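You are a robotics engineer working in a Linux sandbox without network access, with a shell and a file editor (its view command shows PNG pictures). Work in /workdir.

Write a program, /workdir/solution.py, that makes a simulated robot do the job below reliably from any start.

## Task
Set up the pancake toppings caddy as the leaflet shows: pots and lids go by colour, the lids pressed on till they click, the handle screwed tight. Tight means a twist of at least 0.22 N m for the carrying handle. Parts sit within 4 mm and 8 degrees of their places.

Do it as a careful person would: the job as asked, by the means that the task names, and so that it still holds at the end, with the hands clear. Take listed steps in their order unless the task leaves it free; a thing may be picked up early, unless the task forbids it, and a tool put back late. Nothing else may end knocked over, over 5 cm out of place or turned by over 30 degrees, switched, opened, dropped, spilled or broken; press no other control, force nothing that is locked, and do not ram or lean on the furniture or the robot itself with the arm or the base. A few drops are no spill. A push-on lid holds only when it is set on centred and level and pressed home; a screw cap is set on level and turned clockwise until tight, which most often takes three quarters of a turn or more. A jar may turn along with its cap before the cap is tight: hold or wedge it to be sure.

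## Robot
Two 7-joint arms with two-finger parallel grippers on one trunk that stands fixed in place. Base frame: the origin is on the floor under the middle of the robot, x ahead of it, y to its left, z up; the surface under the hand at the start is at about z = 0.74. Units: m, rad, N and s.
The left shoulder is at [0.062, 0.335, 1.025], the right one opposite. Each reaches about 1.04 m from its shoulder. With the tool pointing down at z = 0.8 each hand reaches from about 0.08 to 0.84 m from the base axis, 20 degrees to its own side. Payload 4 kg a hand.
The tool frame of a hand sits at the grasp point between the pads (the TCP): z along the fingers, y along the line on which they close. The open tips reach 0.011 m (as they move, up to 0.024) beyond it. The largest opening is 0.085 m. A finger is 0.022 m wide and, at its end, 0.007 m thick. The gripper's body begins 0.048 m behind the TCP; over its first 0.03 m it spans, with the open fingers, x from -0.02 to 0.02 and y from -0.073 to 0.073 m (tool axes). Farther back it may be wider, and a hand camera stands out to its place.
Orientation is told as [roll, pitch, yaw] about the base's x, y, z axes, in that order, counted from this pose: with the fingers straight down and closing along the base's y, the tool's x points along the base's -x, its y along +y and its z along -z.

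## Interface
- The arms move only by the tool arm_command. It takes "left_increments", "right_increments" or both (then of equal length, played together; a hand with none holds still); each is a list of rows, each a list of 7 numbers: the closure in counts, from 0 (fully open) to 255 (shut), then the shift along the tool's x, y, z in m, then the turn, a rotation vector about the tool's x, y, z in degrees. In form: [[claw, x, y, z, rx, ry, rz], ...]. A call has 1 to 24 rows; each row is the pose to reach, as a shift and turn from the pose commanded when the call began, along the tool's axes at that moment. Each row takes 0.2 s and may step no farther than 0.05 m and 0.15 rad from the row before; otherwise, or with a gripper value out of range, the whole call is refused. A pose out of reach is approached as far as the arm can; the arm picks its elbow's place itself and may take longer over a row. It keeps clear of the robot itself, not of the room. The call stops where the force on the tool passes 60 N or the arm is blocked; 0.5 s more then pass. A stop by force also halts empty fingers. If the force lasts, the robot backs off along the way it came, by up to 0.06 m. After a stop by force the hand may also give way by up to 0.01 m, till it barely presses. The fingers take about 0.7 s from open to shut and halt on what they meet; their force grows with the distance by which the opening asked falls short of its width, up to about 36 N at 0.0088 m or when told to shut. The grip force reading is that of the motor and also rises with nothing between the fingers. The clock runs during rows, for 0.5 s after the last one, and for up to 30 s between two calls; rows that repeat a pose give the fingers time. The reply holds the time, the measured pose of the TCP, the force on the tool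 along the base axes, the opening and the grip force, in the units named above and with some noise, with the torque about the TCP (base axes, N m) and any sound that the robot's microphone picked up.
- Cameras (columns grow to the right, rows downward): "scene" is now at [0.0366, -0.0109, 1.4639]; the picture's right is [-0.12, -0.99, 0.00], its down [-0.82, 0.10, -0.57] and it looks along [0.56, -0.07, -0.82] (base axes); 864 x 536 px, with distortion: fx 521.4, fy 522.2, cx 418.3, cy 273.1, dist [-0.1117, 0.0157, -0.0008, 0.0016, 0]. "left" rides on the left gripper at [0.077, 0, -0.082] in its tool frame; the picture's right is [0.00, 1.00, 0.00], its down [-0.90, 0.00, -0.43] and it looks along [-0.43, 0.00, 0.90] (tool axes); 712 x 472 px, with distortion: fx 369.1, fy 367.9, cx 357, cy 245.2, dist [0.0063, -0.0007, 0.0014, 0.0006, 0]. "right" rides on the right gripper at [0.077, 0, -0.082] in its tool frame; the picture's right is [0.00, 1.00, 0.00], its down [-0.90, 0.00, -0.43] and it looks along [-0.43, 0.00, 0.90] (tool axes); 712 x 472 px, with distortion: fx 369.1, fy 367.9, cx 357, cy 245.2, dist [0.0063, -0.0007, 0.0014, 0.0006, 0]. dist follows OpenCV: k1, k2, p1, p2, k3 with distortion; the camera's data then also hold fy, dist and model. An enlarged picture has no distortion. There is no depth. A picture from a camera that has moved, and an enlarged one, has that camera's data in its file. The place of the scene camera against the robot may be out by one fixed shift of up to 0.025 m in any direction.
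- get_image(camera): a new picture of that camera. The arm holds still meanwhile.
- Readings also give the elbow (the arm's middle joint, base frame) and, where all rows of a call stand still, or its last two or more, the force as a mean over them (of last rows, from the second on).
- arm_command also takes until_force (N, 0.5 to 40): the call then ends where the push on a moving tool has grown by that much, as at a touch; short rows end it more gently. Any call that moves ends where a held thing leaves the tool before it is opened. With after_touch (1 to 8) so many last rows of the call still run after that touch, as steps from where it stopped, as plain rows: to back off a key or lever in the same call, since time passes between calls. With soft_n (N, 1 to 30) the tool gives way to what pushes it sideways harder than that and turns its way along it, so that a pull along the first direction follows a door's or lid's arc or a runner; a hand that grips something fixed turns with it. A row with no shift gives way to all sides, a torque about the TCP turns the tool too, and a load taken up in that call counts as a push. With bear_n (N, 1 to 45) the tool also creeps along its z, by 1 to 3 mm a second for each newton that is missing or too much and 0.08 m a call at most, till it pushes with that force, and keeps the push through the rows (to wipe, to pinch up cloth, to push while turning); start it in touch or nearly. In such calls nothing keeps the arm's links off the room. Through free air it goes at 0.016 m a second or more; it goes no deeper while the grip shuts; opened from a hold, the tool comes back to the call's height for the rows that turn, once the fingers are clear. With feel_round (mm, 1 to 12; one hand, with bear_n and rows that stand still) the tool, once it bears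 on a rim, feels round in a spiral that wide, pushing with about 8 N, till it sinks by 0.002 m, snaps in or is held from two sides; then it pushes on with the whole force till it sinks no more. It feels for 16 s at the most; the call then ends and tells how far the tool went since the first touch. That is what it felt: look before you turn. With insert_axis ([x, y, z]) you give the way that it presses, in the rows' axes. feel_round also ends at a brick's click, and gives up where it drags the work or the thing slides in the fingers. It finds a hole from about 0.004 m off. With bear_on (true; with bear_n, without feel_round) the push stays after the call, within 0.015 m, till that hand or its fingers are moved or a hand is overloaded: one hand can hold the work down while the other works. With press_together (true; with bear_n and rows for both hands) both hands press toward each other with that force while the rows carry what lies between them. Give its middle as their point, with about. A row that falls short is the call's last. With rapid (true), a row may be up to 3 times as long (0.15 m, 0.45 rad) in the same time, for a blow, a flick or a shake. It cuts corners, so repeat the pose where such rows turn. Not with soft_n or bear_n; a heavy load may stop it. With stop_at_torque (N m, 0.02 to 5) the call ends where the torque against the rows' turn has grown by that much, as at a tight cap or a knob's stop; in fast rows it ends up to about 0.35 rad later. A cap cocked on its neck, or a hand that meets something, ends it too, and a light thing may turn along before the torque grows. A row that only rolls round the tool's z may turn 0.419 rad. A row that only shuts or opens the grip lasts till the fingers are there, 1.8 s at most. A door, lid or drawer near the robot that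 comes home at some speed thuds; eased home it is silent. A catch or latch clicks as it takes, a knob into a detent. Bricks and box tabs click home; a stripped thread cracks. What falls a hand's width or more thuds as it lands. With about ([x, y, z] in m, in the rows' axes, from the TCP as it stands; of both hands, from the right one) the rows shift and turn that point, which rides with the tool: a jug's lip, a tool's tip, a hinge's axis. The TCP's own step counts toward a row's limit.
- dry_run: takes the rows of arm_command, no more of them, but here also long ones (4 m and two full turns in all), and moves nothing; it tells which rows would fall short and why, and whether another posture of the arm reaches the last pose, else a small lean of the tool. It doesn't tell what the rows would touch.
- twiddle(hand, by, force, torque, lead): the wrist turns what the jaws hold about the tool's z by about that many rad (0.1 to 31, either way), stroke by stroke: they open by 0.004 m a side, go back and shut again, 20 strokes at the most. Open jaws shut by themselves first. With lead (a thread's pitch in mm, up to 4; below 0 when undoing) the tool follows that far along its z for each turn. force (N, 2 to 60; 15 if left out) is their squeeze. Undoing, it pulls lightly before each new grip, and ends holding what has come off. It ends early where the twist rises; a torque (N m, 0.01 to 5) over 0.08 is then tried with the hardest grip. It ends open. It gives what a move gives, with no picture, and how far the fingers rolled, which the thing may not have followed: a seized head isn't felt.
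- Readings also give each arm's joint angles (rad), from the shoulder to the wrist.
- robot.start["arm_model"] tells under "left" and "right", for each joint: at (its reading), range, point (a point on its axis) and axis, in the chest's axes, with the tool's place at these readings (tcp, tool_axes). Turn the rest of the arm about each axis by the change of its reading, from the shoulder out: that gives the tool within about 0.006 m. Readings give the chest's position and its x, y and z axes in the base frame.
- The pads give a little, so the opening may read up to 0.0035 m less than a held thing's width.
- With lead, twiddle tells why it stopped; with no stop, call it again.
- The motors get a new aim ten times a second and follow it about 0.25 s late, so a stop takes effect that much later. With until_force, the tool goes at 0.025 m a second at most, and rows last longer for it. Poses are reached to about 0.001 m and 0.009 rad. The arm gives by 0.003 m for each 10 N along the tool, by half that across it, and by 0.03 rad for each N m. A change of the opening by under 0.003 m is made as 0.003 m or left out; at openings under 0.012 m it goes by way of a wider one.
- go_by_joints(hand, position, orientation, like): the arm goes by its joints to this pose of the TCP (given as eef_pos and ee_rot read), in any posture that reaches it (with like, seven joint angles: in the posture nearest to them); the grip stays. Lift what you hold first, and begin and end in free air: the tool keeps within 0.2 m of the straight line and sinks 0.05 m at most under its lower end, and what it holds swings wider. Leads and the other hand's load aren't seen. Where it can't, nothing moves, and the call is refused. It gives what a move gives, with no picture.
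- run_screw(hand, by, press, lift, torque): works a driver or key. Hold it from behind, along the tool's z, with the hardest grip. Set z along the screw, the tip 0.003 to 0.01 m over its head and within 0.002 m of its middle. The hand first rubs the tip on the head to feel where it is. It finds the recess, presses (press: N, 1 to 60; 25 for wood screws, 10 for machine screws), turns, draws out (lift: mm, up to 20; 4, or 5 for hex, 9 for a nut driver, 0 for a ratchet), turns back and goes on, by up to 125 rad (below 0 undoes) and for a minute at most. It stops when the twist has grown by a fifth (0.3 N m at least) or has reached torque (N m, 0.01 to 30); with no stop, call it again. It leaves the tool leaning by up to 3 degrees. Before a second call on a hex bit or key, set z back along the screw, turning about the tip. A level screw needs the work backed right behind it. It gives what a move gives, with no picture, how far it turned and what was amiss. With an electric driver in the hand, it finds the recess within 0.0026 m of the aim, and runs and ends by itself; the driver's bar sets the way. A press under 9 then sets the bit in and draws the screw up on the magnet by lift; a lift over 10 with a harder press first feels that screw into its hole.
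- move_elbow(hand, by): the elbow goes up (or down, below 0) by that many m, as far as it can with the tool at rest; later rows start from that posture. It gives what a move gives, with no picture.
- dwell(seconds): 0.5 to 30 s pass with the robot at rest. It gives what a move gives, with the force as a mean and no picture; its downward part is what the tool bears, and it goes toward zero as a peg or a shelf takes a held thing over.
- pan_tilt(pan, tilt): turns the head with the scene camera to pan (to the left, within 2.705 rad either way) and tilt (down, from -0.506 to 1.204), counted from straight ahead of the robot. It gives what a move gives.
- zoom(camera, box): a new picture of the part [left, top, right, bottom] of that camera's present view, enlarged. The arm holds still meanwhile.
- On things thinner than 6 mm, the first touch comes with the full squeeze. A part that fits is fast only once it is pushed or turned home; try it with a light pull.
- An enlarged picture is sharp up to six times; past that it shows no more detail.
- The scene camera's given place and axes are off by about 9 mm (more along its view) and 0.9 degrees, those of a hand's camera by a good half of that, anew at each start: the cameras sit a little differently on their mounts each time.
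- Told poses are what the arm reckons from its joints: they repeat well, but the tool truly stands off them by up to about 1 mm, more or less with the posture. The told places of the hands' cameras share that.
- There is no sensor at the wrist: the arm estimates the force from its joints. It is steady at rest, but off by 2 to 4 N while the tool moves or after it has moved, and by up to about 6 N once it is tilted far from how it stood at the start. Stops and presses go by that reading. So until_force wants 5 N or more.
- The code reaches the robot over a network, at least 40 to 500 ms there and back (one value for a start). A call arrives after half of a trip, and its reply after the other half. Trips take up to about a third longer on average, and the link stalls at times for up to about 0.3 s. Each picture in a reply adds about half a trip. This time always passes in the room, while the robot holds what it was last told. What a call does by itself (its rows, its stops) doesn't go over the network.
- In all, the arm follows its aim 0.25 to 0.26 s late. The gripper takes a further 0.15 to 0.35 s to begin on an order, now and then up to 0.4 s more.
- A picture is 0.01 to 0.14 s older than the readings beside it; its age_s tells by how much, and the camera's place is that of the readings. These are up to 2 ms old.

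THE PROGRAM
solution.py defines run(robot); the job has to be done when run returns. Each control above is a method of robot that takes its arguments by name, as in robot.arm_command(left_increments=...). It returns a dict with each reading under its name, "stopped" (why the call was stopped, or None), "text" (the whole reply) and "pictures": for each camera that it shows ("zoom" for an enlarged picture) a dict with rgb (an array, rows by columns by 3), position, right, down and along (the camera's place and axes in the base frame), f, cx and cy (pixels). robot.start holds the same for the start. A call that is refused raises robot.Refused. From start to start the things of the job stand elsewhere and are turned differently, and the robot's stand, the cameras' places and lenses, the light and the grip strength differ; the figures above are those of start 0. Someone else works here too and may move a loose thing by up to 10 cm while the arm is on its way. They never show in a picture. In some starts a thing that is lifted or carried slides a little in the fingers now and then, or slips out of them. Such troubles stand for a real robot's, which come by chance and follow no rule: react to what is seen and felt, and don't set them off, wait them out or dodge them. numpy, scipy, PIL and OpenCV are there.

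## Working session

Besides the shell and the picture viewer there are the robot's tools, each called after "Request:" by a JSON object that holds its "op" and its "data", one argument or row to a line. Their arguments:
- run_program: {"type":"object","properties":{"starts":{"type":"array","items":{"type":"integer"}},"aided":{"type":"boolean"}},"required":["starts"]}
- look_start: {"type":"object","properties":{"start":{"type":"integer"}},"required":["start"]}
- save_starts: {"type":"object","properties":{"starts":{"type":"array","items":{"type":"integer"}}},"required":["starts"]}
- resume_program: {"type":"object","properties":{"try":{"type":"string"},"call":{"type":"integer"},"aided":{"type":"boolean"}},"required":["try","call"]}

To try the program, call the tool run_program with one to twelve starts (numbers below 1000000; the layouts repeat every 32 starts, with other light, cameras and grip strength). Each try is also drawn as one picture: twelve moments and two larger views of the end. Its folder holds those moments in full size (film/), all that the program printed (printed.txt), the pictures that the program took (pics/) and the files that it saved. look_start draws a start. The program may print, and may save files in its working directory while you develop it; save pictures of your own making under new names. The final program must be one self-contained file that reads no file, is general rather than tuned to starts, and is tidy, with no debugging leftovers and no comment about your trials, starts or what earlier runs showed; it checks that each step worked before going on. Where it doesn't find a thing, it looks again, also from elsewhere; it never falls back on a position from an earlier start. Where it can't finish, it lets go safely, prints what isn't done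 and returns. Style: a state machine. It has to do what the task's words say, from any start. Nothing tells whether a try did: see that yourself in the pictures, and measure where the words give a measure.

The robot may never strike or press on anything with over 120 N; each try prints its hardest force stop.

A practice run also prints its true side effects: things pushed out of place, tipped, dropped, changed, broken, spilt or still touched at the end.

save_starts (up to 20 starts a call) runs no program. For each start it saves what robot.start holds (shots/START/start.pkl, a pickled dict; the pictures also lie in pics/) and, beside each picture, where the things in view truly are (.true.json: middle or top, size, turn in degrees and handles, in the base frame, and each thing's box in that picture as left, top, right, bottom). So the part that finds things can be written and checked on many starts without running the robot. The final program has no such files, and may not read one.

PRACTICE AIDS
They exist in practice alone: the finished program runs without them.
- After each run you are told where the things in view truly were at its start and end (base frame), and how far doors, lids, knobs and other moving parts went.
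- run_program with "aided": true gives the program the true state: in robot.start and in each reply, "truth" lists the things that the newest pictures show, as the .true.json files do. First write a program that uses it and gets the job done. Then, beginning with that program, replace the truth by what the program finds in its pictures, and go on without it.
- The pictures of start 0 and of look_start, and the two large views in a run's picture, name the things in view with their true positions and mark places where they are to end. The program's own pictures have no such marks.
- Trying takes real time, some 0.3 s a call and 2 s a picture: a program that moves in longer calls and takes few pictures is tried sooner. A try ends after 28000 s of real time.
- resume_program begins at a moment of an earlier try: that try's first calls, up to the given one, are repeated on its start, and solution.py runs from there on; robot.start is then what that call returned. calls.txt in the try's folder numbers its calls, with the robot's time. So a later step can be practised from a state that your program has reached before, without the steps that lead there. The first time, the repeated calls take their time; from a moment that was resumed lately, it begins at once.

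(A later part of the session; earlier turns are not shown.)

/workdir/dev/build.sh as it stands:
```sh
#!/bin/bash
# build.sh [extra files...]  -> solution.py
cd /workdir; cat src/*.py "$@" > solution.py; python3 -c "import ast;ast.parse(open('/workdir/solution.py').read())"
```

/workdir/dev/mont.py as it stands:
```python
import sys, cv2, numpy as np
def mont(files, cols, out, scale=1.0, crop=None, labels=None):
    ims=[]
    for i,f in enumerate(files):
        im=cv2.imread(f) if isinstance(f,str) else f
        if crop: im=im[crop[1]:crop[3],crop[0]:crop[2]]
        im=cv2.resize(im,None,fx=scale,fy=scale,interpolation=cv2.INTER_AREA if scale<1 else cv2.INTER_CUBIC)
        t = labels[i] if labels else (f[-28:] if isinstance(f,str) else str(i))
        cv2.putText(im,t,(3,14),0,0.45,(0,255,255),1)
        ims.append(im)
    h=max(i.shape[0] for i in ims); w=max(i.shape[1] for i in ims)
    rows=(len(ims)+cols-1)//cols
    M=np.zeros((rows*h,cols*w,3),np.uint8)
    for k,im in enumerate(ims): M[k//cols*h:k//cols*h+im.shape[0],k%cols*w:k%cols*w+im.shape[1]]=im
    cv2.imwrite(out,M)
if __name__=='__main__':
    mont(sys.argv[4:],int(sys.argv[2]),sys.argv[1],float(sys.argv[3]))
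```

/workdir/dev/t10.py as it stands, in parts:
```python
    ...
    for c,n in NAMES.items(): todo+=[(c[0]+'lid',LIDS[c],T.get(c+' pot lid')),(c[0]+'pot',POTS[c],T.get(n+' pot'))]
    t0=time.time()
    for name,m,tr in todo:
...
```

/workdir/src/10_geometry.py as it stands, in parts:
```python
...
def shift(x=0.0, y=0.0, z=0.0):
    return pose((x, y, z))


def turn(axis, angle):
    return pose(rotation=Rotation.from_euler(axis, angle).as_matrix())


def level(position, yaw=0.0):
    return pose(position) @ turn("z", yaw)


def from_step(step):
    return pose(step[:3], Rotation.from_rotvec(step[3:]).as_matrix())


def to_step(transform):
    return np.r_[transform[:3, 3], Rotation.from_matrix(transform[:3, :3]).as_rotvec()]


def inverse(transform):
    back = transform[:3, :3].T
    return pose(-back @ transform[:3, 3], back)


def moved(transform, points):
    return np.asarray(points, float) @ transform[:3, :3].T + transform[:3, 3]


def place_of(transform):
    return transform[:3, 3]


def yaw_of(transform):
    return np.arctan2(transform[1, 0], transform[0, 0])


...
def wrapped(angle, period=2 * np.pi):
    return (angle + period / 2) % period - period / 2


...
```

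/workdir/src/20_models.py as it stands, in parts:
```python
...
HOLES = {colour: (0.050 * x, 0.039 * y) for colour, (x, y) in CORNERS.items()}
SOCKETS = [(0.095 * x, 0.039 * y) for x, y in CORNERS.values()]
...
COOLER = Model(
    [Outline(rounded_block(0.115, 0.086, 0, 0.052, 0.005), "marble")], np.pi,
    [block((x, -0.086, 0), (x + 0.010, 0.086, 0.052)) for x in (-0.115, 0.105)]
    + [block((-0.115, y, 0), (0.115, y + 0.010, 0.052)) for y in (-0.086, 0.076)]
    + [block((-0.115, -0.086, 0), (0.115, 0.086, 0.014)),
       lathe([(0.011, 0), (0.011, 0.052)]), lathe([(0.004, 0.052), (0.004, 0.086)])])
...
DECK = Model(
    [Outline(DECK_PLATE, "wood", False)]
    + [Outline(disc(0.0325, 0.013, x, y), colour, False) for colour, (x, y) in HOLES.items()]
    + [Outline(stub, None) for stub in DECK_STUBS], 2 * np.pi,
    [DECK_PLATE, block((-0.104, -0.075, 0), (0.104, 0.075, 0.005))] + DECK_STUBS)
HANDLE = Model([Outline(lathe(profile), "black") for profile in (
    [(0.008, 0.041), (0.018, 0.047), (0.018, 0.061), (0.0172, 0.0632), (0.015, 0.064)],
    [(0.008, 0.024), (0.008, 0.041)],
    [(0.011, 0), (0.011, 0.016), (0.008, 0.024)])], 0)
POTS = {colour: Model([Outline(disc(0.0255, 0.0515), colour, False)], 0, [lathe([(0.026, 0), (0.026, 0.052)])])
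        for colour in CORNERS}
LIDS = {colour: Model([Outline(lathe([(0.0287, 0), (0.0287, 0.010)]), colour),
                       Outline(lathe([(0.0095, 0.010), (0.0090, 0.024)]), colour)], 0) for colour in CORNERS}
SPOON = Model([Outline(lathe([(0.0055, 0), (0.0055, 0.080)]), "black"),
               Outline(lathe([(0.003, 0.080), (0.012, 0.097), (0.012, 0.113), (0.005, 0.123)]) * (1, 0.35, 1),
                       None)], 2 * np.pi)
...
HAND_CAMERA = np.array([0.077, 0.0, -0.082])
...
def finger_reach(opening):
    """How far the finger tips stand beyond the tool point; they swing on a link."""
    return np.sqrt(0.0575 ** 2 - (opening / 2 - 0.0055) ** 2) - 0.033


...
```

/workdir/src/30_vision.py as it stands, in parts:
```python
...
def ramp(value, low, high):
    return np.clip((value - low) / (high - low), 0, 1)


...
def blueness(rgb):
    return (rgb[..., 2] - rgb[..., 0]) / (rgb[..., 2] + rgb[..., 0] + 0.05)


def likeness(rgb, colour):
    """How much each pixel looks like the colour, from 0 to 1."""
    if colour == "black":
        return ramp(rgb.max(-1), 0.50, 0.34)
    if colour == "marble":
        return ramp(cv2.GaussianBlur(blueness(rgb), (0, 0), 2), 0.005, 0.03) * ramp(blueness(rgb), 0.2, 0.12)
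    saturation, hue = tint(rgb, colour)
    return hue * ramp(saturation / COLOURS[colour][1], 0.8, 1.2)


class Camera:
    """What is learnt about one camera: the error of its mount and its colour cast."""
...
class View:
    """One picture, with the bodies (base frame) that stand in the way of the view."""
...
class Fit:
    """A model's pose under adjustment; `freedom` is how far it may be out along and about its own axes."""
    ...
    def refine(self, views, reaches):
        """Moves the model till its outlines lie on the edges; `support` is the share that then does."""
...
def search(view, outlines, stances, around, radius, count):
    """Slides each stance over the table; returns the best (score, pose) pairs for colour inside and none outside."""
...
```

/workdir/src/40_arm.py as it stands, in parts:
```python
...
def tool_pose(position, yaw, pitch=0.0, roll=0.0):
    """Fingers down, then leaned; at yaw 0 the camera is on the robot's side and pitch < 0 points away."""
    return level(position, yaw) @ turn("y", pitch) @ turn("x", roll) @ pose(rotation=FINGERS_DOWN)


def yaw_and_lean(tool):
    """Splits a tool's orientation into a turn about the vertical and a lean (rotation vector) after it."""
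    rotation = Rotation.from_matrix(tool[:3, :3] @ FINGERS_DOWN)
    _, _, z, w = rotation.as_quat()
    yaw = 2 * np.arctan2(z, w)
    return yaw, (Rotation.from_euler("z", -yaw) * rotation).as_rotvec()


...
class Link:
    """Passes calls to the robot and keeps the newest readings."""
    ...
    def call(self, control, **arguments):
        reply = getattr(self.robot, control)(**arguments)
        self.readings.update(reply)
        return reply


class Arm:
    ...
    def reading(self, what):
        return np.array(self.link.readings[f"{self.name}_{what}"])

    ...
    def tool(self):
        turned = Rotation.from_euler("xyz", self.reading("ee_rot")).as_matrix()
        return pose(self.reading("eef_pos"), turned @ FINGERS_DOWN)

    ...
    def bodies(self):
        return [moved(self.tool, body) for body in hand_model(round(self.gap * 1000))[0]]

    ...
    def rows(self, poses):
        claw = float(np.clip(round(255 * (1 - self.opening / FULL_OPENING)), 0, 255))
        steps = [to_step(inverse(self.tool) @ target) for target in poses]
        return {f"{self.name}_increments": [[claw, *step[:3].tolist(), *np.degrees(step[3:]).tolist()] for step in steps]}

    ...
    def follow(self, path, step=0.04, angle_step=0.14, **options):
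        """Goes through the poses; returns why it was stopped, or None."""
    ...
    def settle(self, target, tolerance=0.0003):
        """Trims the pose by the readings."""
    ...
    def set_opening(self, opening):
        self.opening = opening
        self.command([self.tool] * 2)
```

View /tmp/m1.png

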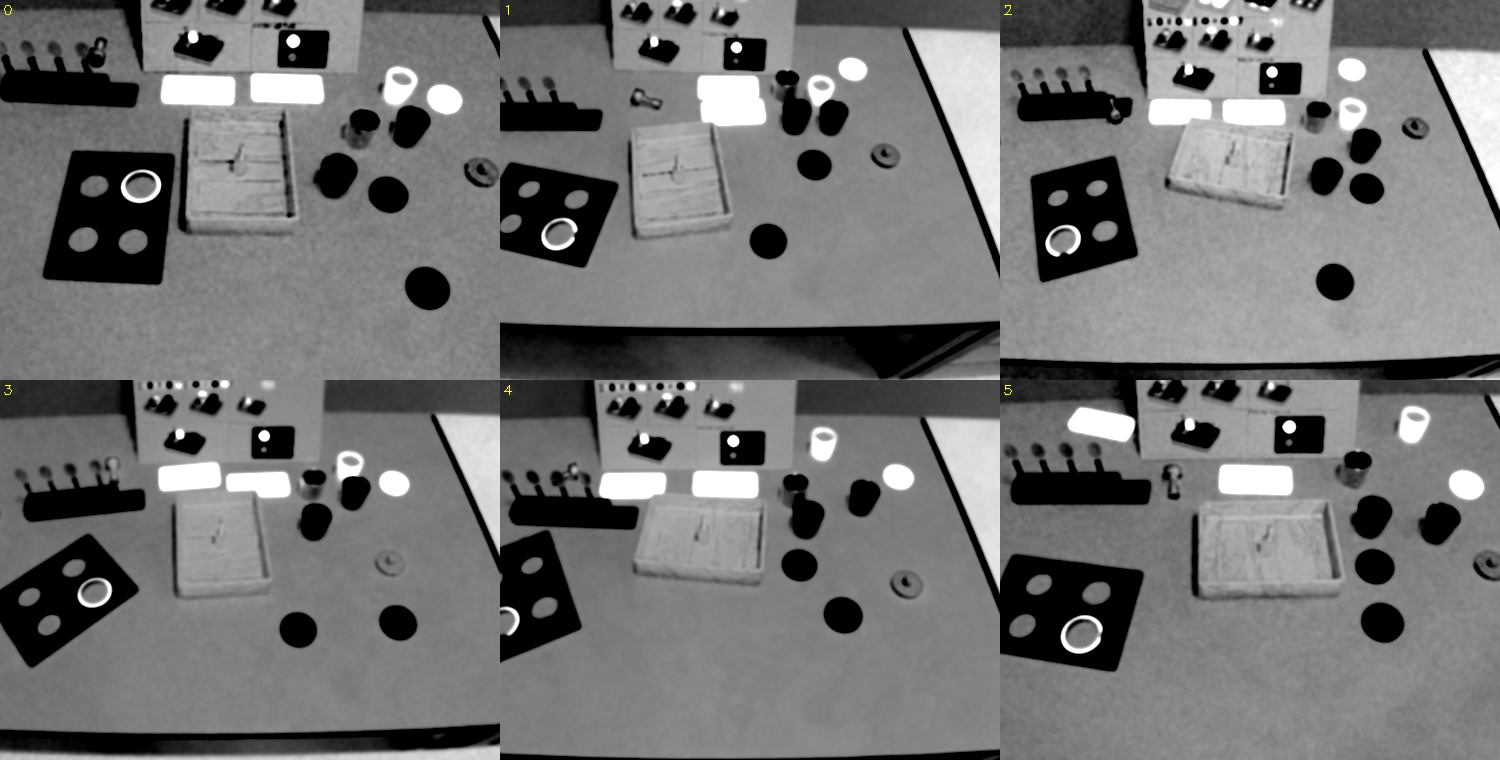

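View /tmp/m2.png

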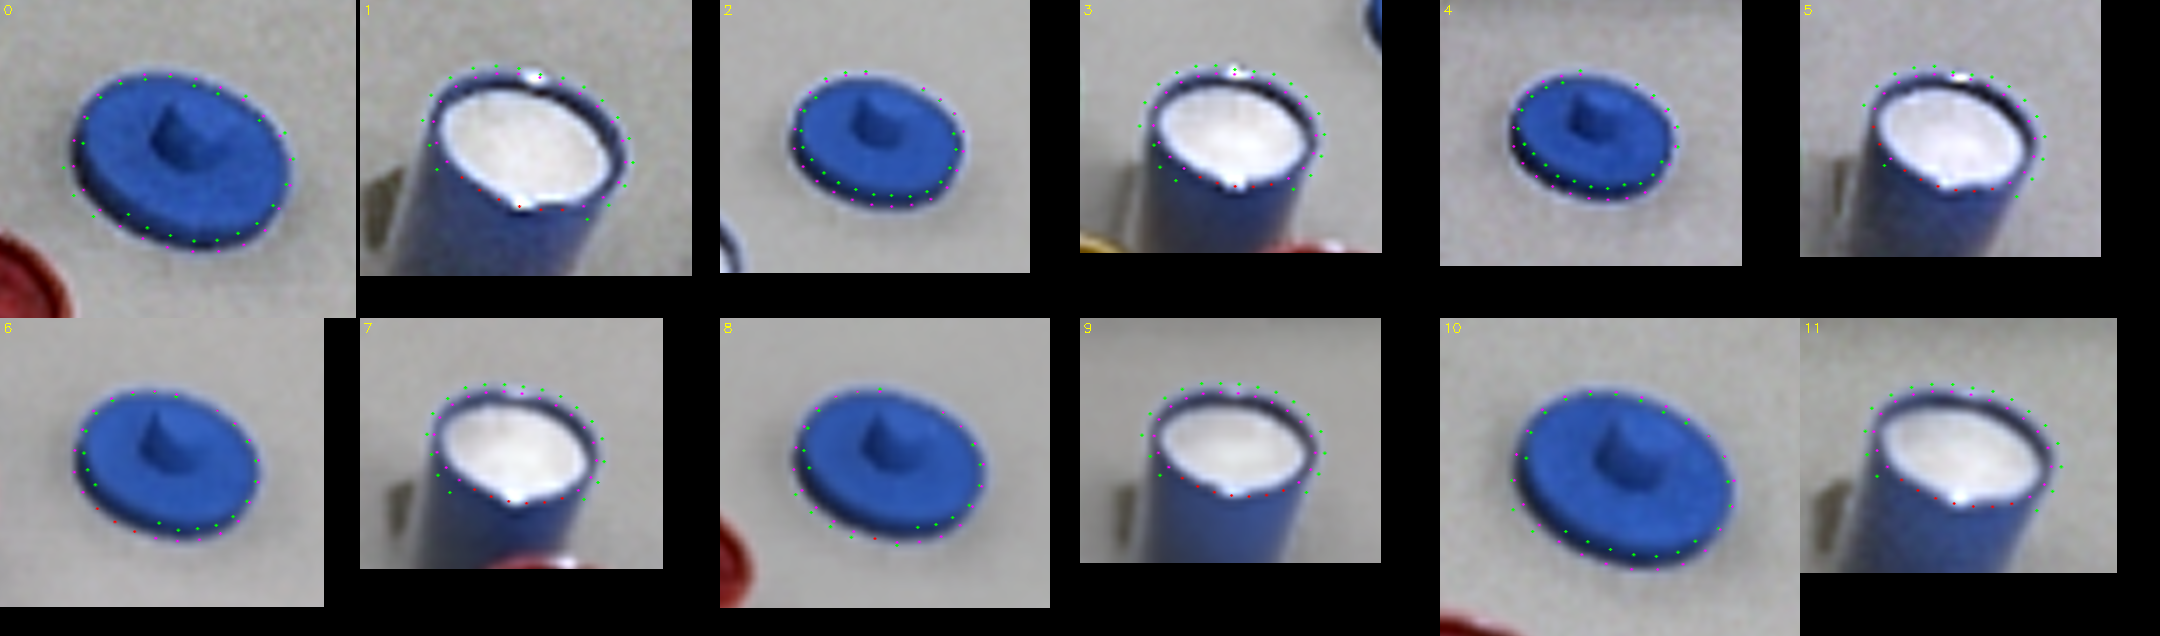

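```bash
cd /workdir && python3 - <<'EOF'
p='src/30_vision.py'; s=open(p).read()
s=s.replace('''        return ramp(cv2.GaussianBlur(blueness(rgb), (0, 0), 2), 0.005, 0.03) * ramp(blueness(rgb), 0.2, 0.12)
''','''        grey = np.ptp(rgb, axis=-1) < 0.2 * rgb.mean(-1)
        return np.where(grey, ramp(cv2.GaussianBlur(blueness(rgb) * grey, (0, 0), 1.5), -0.02, 0.04), 0.2)
''')
open(p,'w').write(s)
EOF
sed -i 's/^    t0=time.time()/    t0=time.time(); todo=[t for t in todo if t[0] in os.environ.get("W",t[0])]/' dev/t10.py
W=cooler python3 dev/t10.py 0 1 2 3 4 5 6 7 8 9 10 11 12 13 14 15; tail -5 runs/009_start6/calls.txt
cat > dev/exp2.py <<'EOF'
import pickle,re
np.set_printoptions(precision=4,suppress=True,linewidth=200)
LYING=shift(-0.032,0,0.0111)@turn('y',np.radians(82.5))
def run(robot):
    S=pickle.load(open('/workdir/shots/6/start.pkl','rb')) if 0 else None
    robot.start.setdefault('arm_model',{h:{'point':[0,[0.062,y,0]]} for h,y in(('left',.335),('right',-.335))})
    L=Link(robot); D=[]
    robot.start['pictures']={h:L.call('get_image',camera=h)['pictures'][h] for h in('left','right')}
    A={h:Arm(L,h) for h in('left','right')}; l,r=A['left'],A['right']
    l.camera.mount_error=from_step(np.array([-0.0035,-0.0012,0.0001,-0.0066,0.0022,-0.0062])); r.camera.mount_error=from_step(np.array([-0.003,-0.0004,0.0023,0.0021,0.0059,0.0014]))
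    l.camera.white=np.float32(WL); r.camera.white=np.float32(WR)
    truth={}
    def look(a,tag=''):
        rp=L.call('get_image',camera=a.name); p=rp['pictures'][a.name]; D.append(dict(tag=tag,pic=p,tool=a.tool,gap=a.gap,hand=a.name,mount=a.camera.mount_error,truth=rp.get('truth')))
        pickle.dump(D,open('data.pkl','wb'))
        return View(p,a.camera,a.bodies()[:6])
    def go(a,T,**k):
        s=a.follow([T] if isinstance(T,np.ndarray) else T,**k)
        if s: print('  STOP',s[:90])
        return s
    def rep(a,tag): print(tag,'t',L.readings['clock'],a.reading('eef_pos'),'F',a.reading('ft_force'),'gap',a.gap,a.reading('grip_force'),'q7',a.reading('joint angles')[6],re.findall(r'.*(?:sound|heard|micro).*',a.heard)); a.heard=''
    def aim(X,yaw,pitch,dist):
        T=tool_pose((0,0,0),np.radians(yaw),np.radians(pitch)); T[:3,3]=np.array(X)-moved(T,HAND_CAMERA+dist*np.array([-0.35,0,0.937])); return T
    def measure(a,m,w,tag,free=(.01,.01,.001,0,0,.1)):
        f=Fit(m.outlines,w,np.array(free)*(1,1,1,1,1,m.period>0)).refine([look(a,tag)],(.008,.004,.002,.001)); print(tag,(to_step(inverse(w)@f.where)*1000).round(1),'sup %.2f'%f.support,f.matched); return f.where
    def pick(a,m,w,grip,width,tag,slack=0.012,lift=0.09,free=(.01,.01,.001,0,0,.1),squeeze=0.009):
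        T=w@grip; a.opening=min(0.085,width+slack)
        go(a,[shift(z=max(0,0.96-a.tool[2,3]))@a.tool,shift(z=0.9-T[2,3])@T@shift(z=-0.05),T@shift(z=-0.06)]); w=measure(a,m,w,tag,free); T=w@grip
        go(a,T@shift(z=-0.02)); go(a,T,step=0.01,until_force=8); a.settle(T)
        a.set_opening(max(0,width-squeeze)); rep(a,'  gripped')
        w=measure(a,m,w,tag+' gripped',free); H=inverse(a.tool)@w
        go(a,shift(z=lift)@a.tool,step=0.02); measure(a,m,a.tool@H,tag+' lifted',(.003,.003,.003,.05,.05,.05))
        return H
    def place(a,m,H,seat,entry,width,tag,release=True,force=6,beyond=0.006):
        T=seat@inverse(H); go(a,[shift(z=max(entry+0.02,a.tool[2,3]-T[2,3]))@T,shift(z=entry)@T],step=0.03); a.settle(shift(z=entry)@T)
        measure(a,m,a.tool@H,tag+' hover',(.003,.003,.003,.05,.05,.05))
        go(a,shift(z=-beyond)@T,step=0.003,until_force=force); rep(a,'  down'); print('  seat err',(to_step(inverse(seat)@a.tool@H)*1000).round(1))
        if release:
            a.set_opening(width+0.009); go(a,a.tool@shift(z=-0.07),step=0.02); return measure(a,m,seat,tag+' placed',(.003,.003,.003,0,0,.05))
    def alltruth():
        rp=L.call('get_image',camera='scene'); t={}
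        for x in rp['truth']: t.setdefault(x['name'],[]).append(level(x['centre'][:2]+[x['foot_top_z'][0]],np.radians(x['yaw'])))
        return t
    l.opening=0.05; go(l,[shift(z=0.1)@l.tool,tool_pose((0.33,0.5,1.1),1.0)]); truth=alltruth()
    C=truth['marble cooler'][0]; C=level(place_of(C),wrapped(yaw_of(C),np.pi)); deck=truth['caddy deck'][0]
    go(l,aim(place_of(C),90,10,0.27)); C=measure(l,COOLER,C,'cooler')
    seat=C@shift(z=0.047)@turn('z',np.pi*(abs(wrapped(yaw_of(deck)-yaw_of(C)))>np.pi/2))
    H=pick(l,DECK,deck,tool_pose((0,0,0.0155+finger_reach(0.028)),np.pi/2-yaw_of(deck)),0.028,'deck',lift=0.11)
    K=place(l,DECK,H,seat,0.045,0.028,'deck',force=8)
    # handle
    go(l,[shift(z=0.08)@l.tool,aim((0.66,0.22,0.75),0,10,0.25)]); v=look(l,'find handle')
    sc,w=search(v,HANDLE.outlines,[level((0,0,TABLE),a)@LYING for a in np.radians(np.arange(0,360,15))],np.array([.66,.22]),.1,1)[0]
    fr=(.002,.02,.02,.3,0,0); f=Fit(HANDLE.outlines,w,np.array(fr)).refine([v],(.012,.006,.003,.0015)); w=f.where; ax=np.arctan2(w[1,2],w[0,2]); print('handle',sc,f.support,w[:3,3],np.degrees(ax))
    P=moved(w,(0,0,0.054)); T=tool_pose(P,ax+np.pi,np.radians(-40)); T=T@shift(z=-0.010)
    H=pick(l,HANDLE,w,inverse(w)@T,0.036,'handle',free=fr,lift=0.11)
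    up=level((0.47,0.22,TABLE),0); Tt=up@inverse(H); yaw,_=yaw_and_lean(Tt); up=up@turn('z',np.radians(150)-yaw); print('stand tool',yaw_and_lean(up@inverse(H)))
    w=place(l,HANDLE,H,up,0.01,0.036,'stand')
    w=level(place_of(w))
    go(l,shift(z=0.08)@l.tool)
    H=pick(l,HANDLE,w,tool_pose((0,0,0.046+finger_reach(0.036)),np.pi/2),0.036,'handle2',lift=0.11)
    go(l,shift(z=0.03)@K@shift(z=0.04)@level((0,0,0),-yaw_of(K))@inverse(H)); K=measure(l,DECK,K,'deck')
    place(l,HANDLE,H,level(place_of(K@shift(z=0.029))),0.015,0.036,'post',release=False)
    for i in range(3):
        rp=L.call('twiddle',hand='left',by=25,force=20,torque=0.3,lead=1.25); print(rp['text'][:900]); rep(l,'twiddled'); look(l,'tw')
        if i==0: L.call('zoom',camera='scene',box=[380,170,500,260])
        if 'rose' in rp['text'] or 'tight' in rp['text']: break
EOF
python3 - <<'EOF'
exec(open('/workdir/dev/lib.py').read())
S=pickle.load(open('/workdir/shots/6/start.pkl','rb'))
open('/workdir/dev/exp2.py','a').write(f"WL={Camera(S['pictures']['left']).white.tolist()}\nWR={Camera(S['pictures']['right']).white.tolist()}\n")
EOF
dev/build.sh dev/exp2.py
```

```text
0 0s cooler 0.32/0.05/X 0.31/0.07/X 0.31/0.06/X
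1 0s cooler 0.36/0.23/X 0.33/0.00/X 0.33/0.00/X
2 0s cooler 0.34/0.30/X 0.33/0.22/X 0.31/0.23/X
3 0s cooler 0.32/0.06/X 0.31/0.04/X 0.30/0.06/X
4 0s cooler 0.31/0.65/X 0.28/0.09/X 0.28/0.50/X
5 0s cooler 0.29/0.94/X 0.29/0.96/X 0.29/0.94/X
6 0s cooler 0.32/0.22/X 0.32/0.04/X 0.30/0.04/X
7 0s cooler 0.34/0.03/X 0.34/0.02/X 0.34/0.04/X
8 0s cooler 0.33/0.22/X 0.31/0.58/X 0.31/0.59/X
9 0s cooler 0.36/0.30/X 0.34/0.30/X 0.32/0.27/X
10 0s cooler 0.34/0.24/X 0.32/0.31/X 0.31/0.00/X
11 0s cooler 0.35/0.21/X 0.33/0.24/X 0.29/0.03/X
12 0s cooler 0.38/0.31/X 0.37/0.33/X 0.32/0.01/X
13 0s cooler 0.37/0.22/X 0.33/0.01/X 0.33/0.02/X
14 0s cooler 0.29/0.98/X 0.29/0.96/X 0.28/0.92/X
15 0s cooler 0.33/0.23/X 0.32/0.07/X 0.32/0.03/X
97 157.4 s get_image
98 161.8 s arm_command
99 163.3 s arm_command
100 164.8 s arm_command
101 165.0 s get_image
```

Request:
{"op": "resume_program", "data": {
  "try": "009_start6",
  "call": 101,
  "aided": true
}}

```text
start 6: the program ran to its end; ended at 370 s after 76 calls; force stops 0; side effects: none; picture: runs/010_start6/film.png
truly, at the start (base frame, m): marble cooler middle [0.552, -0.034, 0.783], turned 9.0 degrees; ice pack middle [0.725, 0.096, 0.748], turned 0.0 degrees; ice pack middle [0.735, -0.08, 0.748], turned 0.0 degrees; sour cream pot middle [0.743, -0.289, 0.766], turned 86.0 degrees; apple sauce pot middle [0.635, -0.22, 0.766], turned -92.0 degrees; chives pot middle [0.724, -0.202, 0.766], turned -80.0 degrees; cranberry pot middle [0.627, -0.293, 0.766], turned -89.0 degrees; caddy deck middle [0.487, 0.25, 0.754], turned 108.0 degrees; topping spoon middle [0.731, 0.428, 0.809], turned -90.0 degrees; topping spoon middle [0.732, 0.378, 0.809], turned -90.0 degrees; topping spoon middle [0.732, 0.328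, 0.809], turned -90.0 degrees; topping spoon middle [0.732, 0.278, 0.809], turned -90.0 degrees; blue pot lid middle [0.766, -0.464, 0.752], turned 91.0 degrees; yellow pot lid middle [0.439, -0.291, 0.752], turned -17.0 degrees; green pot lid middle [0.552, -0.435, 0.752], turned -59.0 degrees; red pot lid middle [0.552, -0.196, 0.752], turned -115.0 degrees
truly, at the end (base frame, m): marble cooler middle [0.552, -0.034, 0.783], turned 9.0 degrees; ice pack middle [0.602, -0.026, 0.762], turned 9.0 degrees; ice pack middle [0.504, -0.043, 0.762], turned 9.0 degrees; sour cream pot middle [0.743, -0.289, 0.766], turned 86.0 degrees; apple sauce pot middle [0.635, -0.22, 0.766], turned -92.0 degrees; chives pot middle [0.724, -0.202, 0.766], turned -80.0 degrees; cranberry pot middle [0.627, -0.293, 0.766], turned -89.0 degrees; caddy deck middle [0.553, -0.033, 0.799], turned -171.0 degrees; topping spoon middle [0.731, 0.428, 0.809], turned -90.0 degrees; topping spoon middle [0.732, 0.378, 0.809], turned -90.0 degrees; topping spoon middle [0.732, 0.328, 0.809], turned -90.0 degrees; topping spoon middle [0.732, 0.278, 0.809], turned -90.0 degrees; blue pot lid middle [0.766, -0.464, 0.752], turned 91.0 degrees; yellow pot lid middle [0.439, -0.291, 0.752], turned -17.0 degrees; green pot lid middle [0.552, -0.435, 0.752], turned -59.0 degrees; red pot lid middle [0.552, -0.196, 0.752], turned -115.0 degrees
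 ] sup 0.84 57
  gripped t 252.9 [0.4803 0.2279 0.8082] F [-0.7 -0.8  0.9] gap 0.0359 33.6 q7 0.913 []
handle2 gripped [ 0.   0.8 -0.3 -0.   0.   0. ] sup 0.89 67
handle2 lifted [ 0.1  0.2 -1.   1.5  3.9 -0. ] sup 0.99 76
deck [ 0.   0.  -0.2  0.  -0.   0.6] sup 0.87 432
post hover [-0.6  0.2 -0.2 -1.5  3.4 -0. ] sup 0.70 53
  STOP stopped in row 6 (left hand): the force on the tool changed by as much as was asked; the c
  down t 266.3 [ 0.5522 -0.0333  0.8859] F [-0.4 -2.5  2.3] gap 0.0359 33.1 q7 0.703 []
  seat err [-0.7 -0.   3.1  1.   2.  -1. ]
clock: 329.4
left_eef_pos: [0.5522, -0.0344, 0.8838]
left_ee_rot: [0.016, -0.007, -0.7]
left_ft_force: [-1.0, -1.2, 1.7]
left_mean force: [-1.05, -1.26, 1.81]
left_wrist_torque: [0.27, -0.04, -0.01]
left_finger_gap: 0.0525
left_grip_force: 0.2
left_joint angles: [0.332, 0.972, -0.77, 1.061, 0.651, 1.325, 2.829]
left_elbow: [0.389, 0.2249, 1.266]
right_eef_pos: [0.3284, -0.4981, 1.1014]
right_ee_rot: [-0.004, -0.005, -1.503]
right_ft_force: [-0.6, 0.1, 0.2]
right_mean force: [-0.49, 0.08, 0.2]
right_wrist_torque: [-0.1, -0.08, 0.04]
right_finger_gap: 0.0611
right_grip_force: 0.1
right_joint angles: [-0.463, 0.007, 0.098, 1.674, 0.005, 1.461, 2.199]
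right_elbow: [0.061, -0.3368, 1.446]
chest position: [0.0002, -0.0001, 1.0248]
chest axes: [[1.0, 0.0, 0.0], [0.0, 1.0, 0.0], [0.0, 0.0, 1.0]]
head pan, tilt: [-0.002, 0.949]
fingers rolled: 14.835
strokes: 6
twiddled t 329.4 [ 0.5522 -0.0344  0.8838] F [-1.  -1.2  1.7] gap 0.0525 0.2 q7 2.829 []
clock: 369.2
left_eef_pos: [0.5518, -0.0342, 0.8839]
left_ee_rot: [-0.014, -0.002, 2.422]
left_ft_force: [-0.9, -1.7, 1.4]
left_mean force: [-0.94, -1.7, 1.37]
left_wrist_torque: [0.33, -0.14, 0.08]
left_finger_gap: 0.0533
left_grip_force: 0.0
left_joint angles: [0.606, 0.857, -0.08, 1.066, 0.08, 1.222, 0.031]
left_elbow: [0.3239, 0.1533, 1.301]
right_eef_pos: [0.3284, -0.4981, 1.1014]
right_ee_rot: [-0.004, -0.005, -1.503]
right_ft_force: [-0.7, 0.3, -0.4]
right_mean force: [-0.69, 0.3, -0.42]
right_wrist_torque: [-0.07, -0.03, 0.03]
right_finger_gap: 0.0611
right_grip_force: 0.0
right_joint angles: [-0.463, 0.007, 0.098, 1.674, 0.005, 1.461, 2.199]
right_elbow: [0.061, -0.3368, 1.446]
chest position: [0.0002, -0.0001, 1.0248]
chest axes: [[1.0, 0.0, 0.0], [0.0, 1.0, 0.0], [0.0, 0.0, 1.0]]
head pan, tilt: [-0.002, 0.949]
fingers rolled: 3.822
strokes: 4
stopped: the twist at the wrist r
twiddled t 369.2 [ 0.5518 -0.0342  0.8839] F [-0.9 -1.7  1.4] gap 0.0533 0.0 q7 0.031 []
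```

```bash
cd /workdir && head -42 runs/010_start6/printed.txt; grep -n "stopped:" runs/010_start6/printed.txt; ls runs/010_start6/pics | tail -22 | grep png; python3 dev/mont.py /tmp/m1.png 4 0.65 $(ls runs/010_start6/pics/*.png | tail -12)
```

```text
cooler [ 0.3  0.8  0.3  0.  -0.   0.5] sup 0.69 121
deck [ 0.4 -0.1 -0.1  0.   0.  -2.9] sup 1.00 456
  gripped t 187.1 [0.4735 0.1841 0.7798] F [ 1.  -1.6  2.4] gap 0.0292 32.2 q7 1.349 []
deck gripped [ 0.1 -0.6  0.   0.   0.  -0.1] sup 1.00 480
deck lifted [-0.2 -0.1  0.1  3.8  0.4 -0.3] sup 1.00 481
deck hover [-1.3 -0.4  0.   3.2  0.9 -1. ] sup 0.98 476
  down t 200.8 [ 0.5529 -0.0333  0.8246] F [-2.5 -2.7  6.8] gap 0.0292 31.4 q7 -0.272 []
  seat err [-0.2  0.2 -2.5  3.4  1.1  1.4]
deck placed [-0.8 -0.4 -2.6  0.  -0.   0.2] sup 0.98 452
handle 0.74022573 0.8873239436619719 [0.6859 0.2722 0.7508] -136.8989314450244
handle [ -0.1  -2.1  -3.7 -33.2  -0.   -0. ] sup 0.80 47
  gripped t 223.2 [0.645  0.2337 0.7651] F [-2.3 -0.4 -0.2] gap 0.0355 33.1 q7 1.318 []
handle gripped [-1.1 -0.9  1.7 -3.  -0.   0. ] sup 0.89 54
handle lifted [-0.1  0.1  0.3 -1.1 -0.9 -0. ] sup 0.92 56
stand tool (np.float64(2.617993877991495), array([-0.0116,  0.7488, -0.    ]))
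  STOP the arm fell short
stand hover [ 0.   0.5  1.8 -9.1 -1.6  0. ] sup 1.00 60
  STOP the arm fell short
  down t 234.7 [0.4698 0.2232 0.8493] F [-1.   0.4  3.8] gap 0.0355 33.0 q7 1.639 []
  seat err [ 3.1  1.6 49.6 -1.5 13.8  0. ]
  STOP the arm fell short
stand placed [-0.3  0.2  0.  -0.  -0.  -0. ] sup 0.00 0
handle2 [10.4  7.3 -0.8  0.  -0.  -0. ] sup 0.84 57
  gripped t 252.9 [0.4803 0.2279 0.8082] F [-0.7 -0.8  0.9] gap 0.0359 33.6 q7 0.913 []
handle2 gripped [ 0.   0.8 -0.3 -0.   0.   0. ] sup 0.89 67
handle2 lifted [ 0.1  0.2 -1.   1.5  3.9 -0. ] sup 0.99 76
deck [ 0.   0.  -0.2  0.  -0.   0.6] sup 0.87 432
post hover [-0.6  0.2 -0.2 -1.5  3.4 -0. ] sup 0.70 53
  STOP stopped in row 6 (left hand): the force on the tool changed by as much as was asked; the c
  down t 266.3 [ 0.5522 -0.0333  0.8859] F [-0.4 -2.5  2.3] gap 0.0359 33.1 q7 0.703 []
  seat err [-0.7 -0.   3.1  1.   2.  -1. ]
clock: 329.4
left_eef_pos: [0.5522, -0.0344, 0.8838]
left_ee_rot: [0.016, -0.007, -0.7]
left_ft_force: [-1.0, -1.2, 1.7]
left_mean force: [-1.05, -1.26, 1.81]
left_wrist_torque: [0.27, -0.04, -0.01]
left_finger_gap: 0.0525
left_grip_force: 0.2
left_joint angles: [0.332, 0.972, -0.77, 1.061, 0.651, 1.325, 2.829]
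left_elbow: [0.389, 0.2249, 1.266]
right_eef_pos: [0.3284, -0.4981, 1.1014]
81:stopped: the twist at the wrist r
173_left.png
176_left.png
180_left.png
184_left.png
193_left.png
195_left.png
197_left.png
203_left.png
208_left.png
209_zoom.png
212_left.png
```

View /tmp/m1.png

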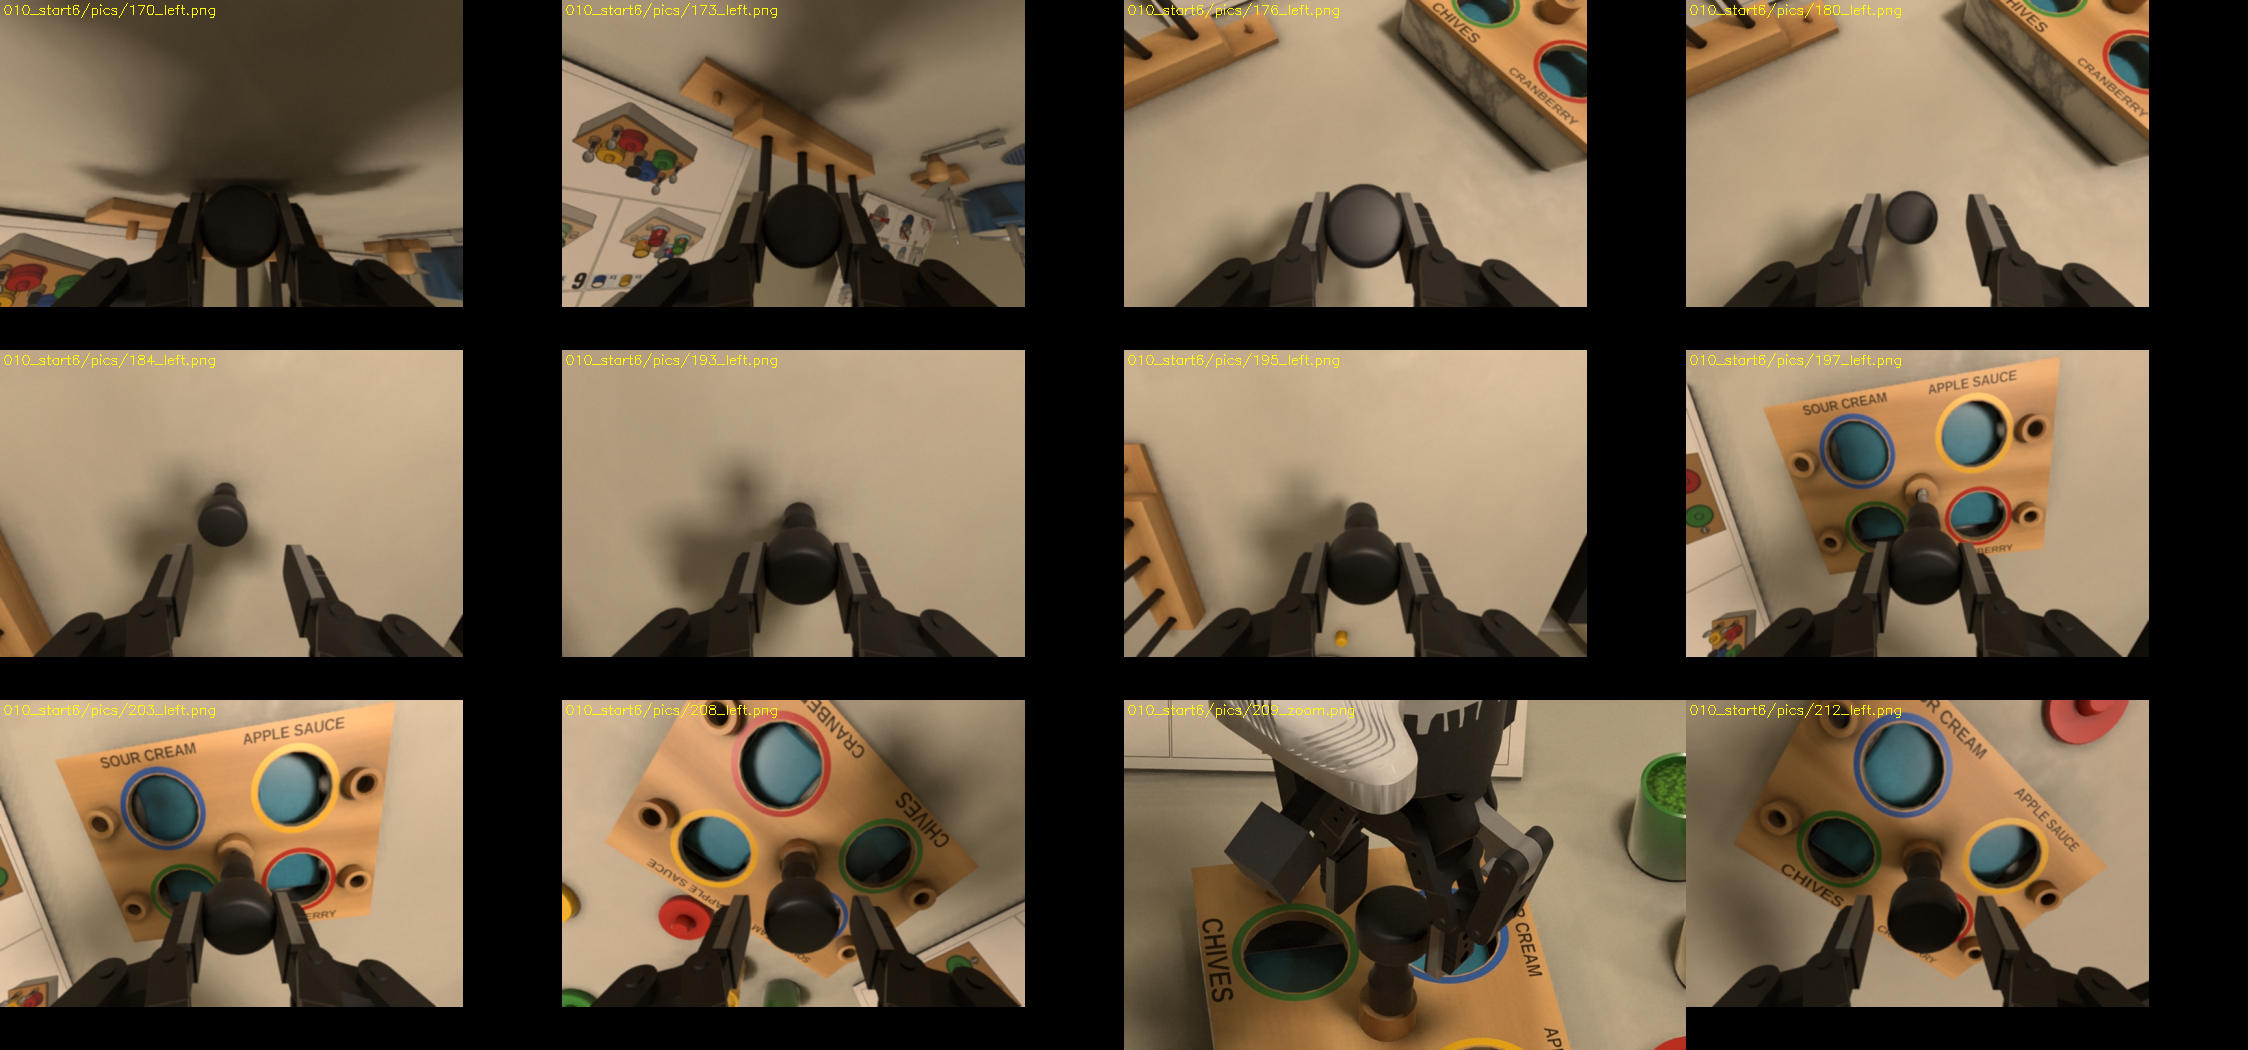

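```bash
cd /workdir
tail -3 runs/010_start6/calls.txt; python3 - <<'EOF'
exec(open('/workdir/dev/lib.py').read())
S=pickle.load(open('/workdir/shots/6/start.pkl','rb'))
print(json.dumps(S['arm_model'],default=lambda a:np.round(a,4).tolist()))
s=open('/workdir/dev/exp2.py').read()
a=s.index("    l.opening=0.05"); b=s.index("WL=[")
body='''    l.opening=0.052
    l.set_opening(0.02)
    for k in range(2):
        T0=l.tool; rp=L.call('arm_command',**l.rows([T0@turn('z',0.02*i) for i in range(1,25)]),stop_at_torque=0.25); print('torque',rp['left_wrist_torque'],rp['stopped'],to_step(inverse(T0)@l.tool))
        if k==0: go(l,T0); print(l.reading('wrist_torque'))
    go(l,T0); l.set_opening(0.05)
    rp=L.call('twiddle',hand='left',by=3,force=20,torque=0.3,lead=1.25); print(rp['text'][rp['text'].index('fingers rolled'):],rp['stopped'],[k for k in rp if 'left' not in k and 'right' not in k])
    l.opening=0.05; go(l,[shift(z=0.1)@l.tool,tool_pose((0.33,0.5,1.1),1.0)]); truth=alltruth()
    K=truth['caddy deck'][0]
    go(r,aim(place_of(K),-90,10,0.27)); K=measure(r,DECK,K,'deck')
    for c,n in (('red','cranberry'),('blue','sour cream')):
        w=level(place_of(truth[n+' pot'][0])); seat=level(moved(K,(*HOLES[c],0.031-0.0445)))
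        H=pick(r,POTS[c],w,tool_pose((0,0,0.037+finger_reach(0.052)),-np.pi/2),0.052,'pot',lift=0.13)
        d=place_of(seat)-place_of(K); yaw=np.arctan2(d[1],d[0])+np.pi; yaw=wrapped(yaw+np.pi/2,np.pi)-np.pi/2
        seat=seat@turn('z',yaw+np.pi/2)
        P=place(r,POTS[c],H,seat,0.04,0.052,'pot')
        w=level(place_of(truth[c+' pot lid'][0]))
        H=pick(r,LIDS[c],w,tool_pose((0,0,0.0115+finger_reach(0.019)),-np.pi/2),0.019,'lid',lift=0.15)
        seat=level(place_of(P)+(0,0,0.045),yaw+np.pi/2)
        place(r,LIDS[c],H,seat,0.02,0.019,'lid',release=False)
        for i in range(8):
            go(r,shift(z=-0.002)@r.tool) if 0 else None
            T=seat@inverse(H); rp=L.call('arm_command',**r.rows([shift(z=-0.002*(i+1))@r.tool])); rep(r,'press'); t=rp['text']; print('   ',t[t.index('head pan'):].split('\\n')[1:])
            if r.reading('ft_force')[2]>40 or 'click' in t: break
        go(r,shift(z=0.003)@r.tool); r.set_opening(0.03); go(r,shift(z=0.07)@r.tool); measure(r,LIDS[c],seat,'lid placed',(.003,.003,.005,.05,.05,0))
    go(r,[shift(z=0.08)@r.tool,tool_pose((0.33,-0.5,1.1),-1.5)])
    go(l,aim(place_of(K),90,10,0.27)); K=measure(l,DECK,K,'deck')
    for k,sock in ((3,0),(2,3)):
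        w=truth['topping spoon'][k]
        H=pick(l,SPOON,w,tool_pose((0,0,0.064+finger_reach(0.011)),np.pi),0.011,'spoon',slack=0.02,lift=0.11,free=(.01,.01,.0005,0,0,0))
        seat=K@shift(*SOCKETS[sock],0.014-0.0445)
        yaw,_=yaw_and_lean(seat@inverse(H)); print('yaw',np.degrees(yaw))
        place(l,SPOON,H,seat,0.065,0.015,'spoon',beyond=0.002)
        L.call('zoom',camera='scene',box=[380,170,500,260])
'''
open('/workdir/dev/exp3.py','w').write(s[:a]+body+s[b:])
EOF
dev/build.sh dev/exp3.py
```

```text
175 330.0 s zoom
176 369.2 s twiddle
177 369.4 s get_image
{"left": {"at": [0.36076, 0.4208, -0.35046, 1.31161, 0.14207, 1.43309, 2.43927], "range": [[-3.05433, 3.05433], [-2.19911, 2.19911], [-3.05433, 3.05433], [0.03491, 2.53073], [-3.05433, 3.05433], [-2.04204, 2.04204], [-3.05433, 3.05433]], "point": [[0.06, 0.33, -0.1284], [0.0619, 0.335, 0.0], [0.1445, 0.3107, 0.192], [0.221, 0.2754, 0.385], [0.3746, 0.1371, 0.3573], [0.4546, 0.0692, 0.3428], [0.4545, 0.069, 0.1754]], "axis": [[0.0, 0.0, -1.0], [0.353, 0.9356, 0.0], [0.3822, -0.1442, 0.9128], [0.6247, 0.7681, -0.1402], [0.7561, -0.64, -0.1369], [0.646, 0.7633, 0.0], [0.0004, -0.0003, -1.0]], "slides": [false, false, false, false, false, false, false], "tcp": [0.4546, 0.069, 0.0333], "tool_axes": [[-1.0, 0.0, -0.0004], [0.0, 1.0, -0.0003], [0.0004, -0.0003, -1.0]]}, "right": {"at": [-0.77039, 0.69447, -1.5132, 1.63415, 0.69499, 1.48597, 2.34572], "range": [[-3.05433, 3.05433], [-2.19911, 2.19911], [-3.05433, 3.05433], [0.03491, 2.53073], [-3.05433, 3.05433], [-2.04204, 2.04204], [-3.05433, 3.05433]], "point": [[0.06, -0.33, -0.1284], [0.0563, -0.3339, 0.0], [0.1484, -0.4322, 0.1617], [0.2418, -0.5223, 0.3274], [0.3837, -0.3701, 0.3137], [0.4574, -0.2945, 0.3046], [0.4571, -0.2944, 0.1372]], "axis": [[0.0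, 0.0, 1.0], [0.6964, 0.7176, 0.0], [-0.4593, 0.4457, -0.7684], [-0.5104, 0.5756, 0.6389], [-0.6965, -0.7124, 0.0854], [-0.715, 0.6991, 0.0011], [0.0012, -0.0004, 1.0]], "slides": [false, false, false, false, false, false, false], "tcp": [0.4569, -0.2943, -0.0049], "tool_axes": [[-1.0, -0.0007, 0.0012], [-0.0007, 1.0, 0.0004], [-0.0012, 0.0004, -1.0]]}}
```

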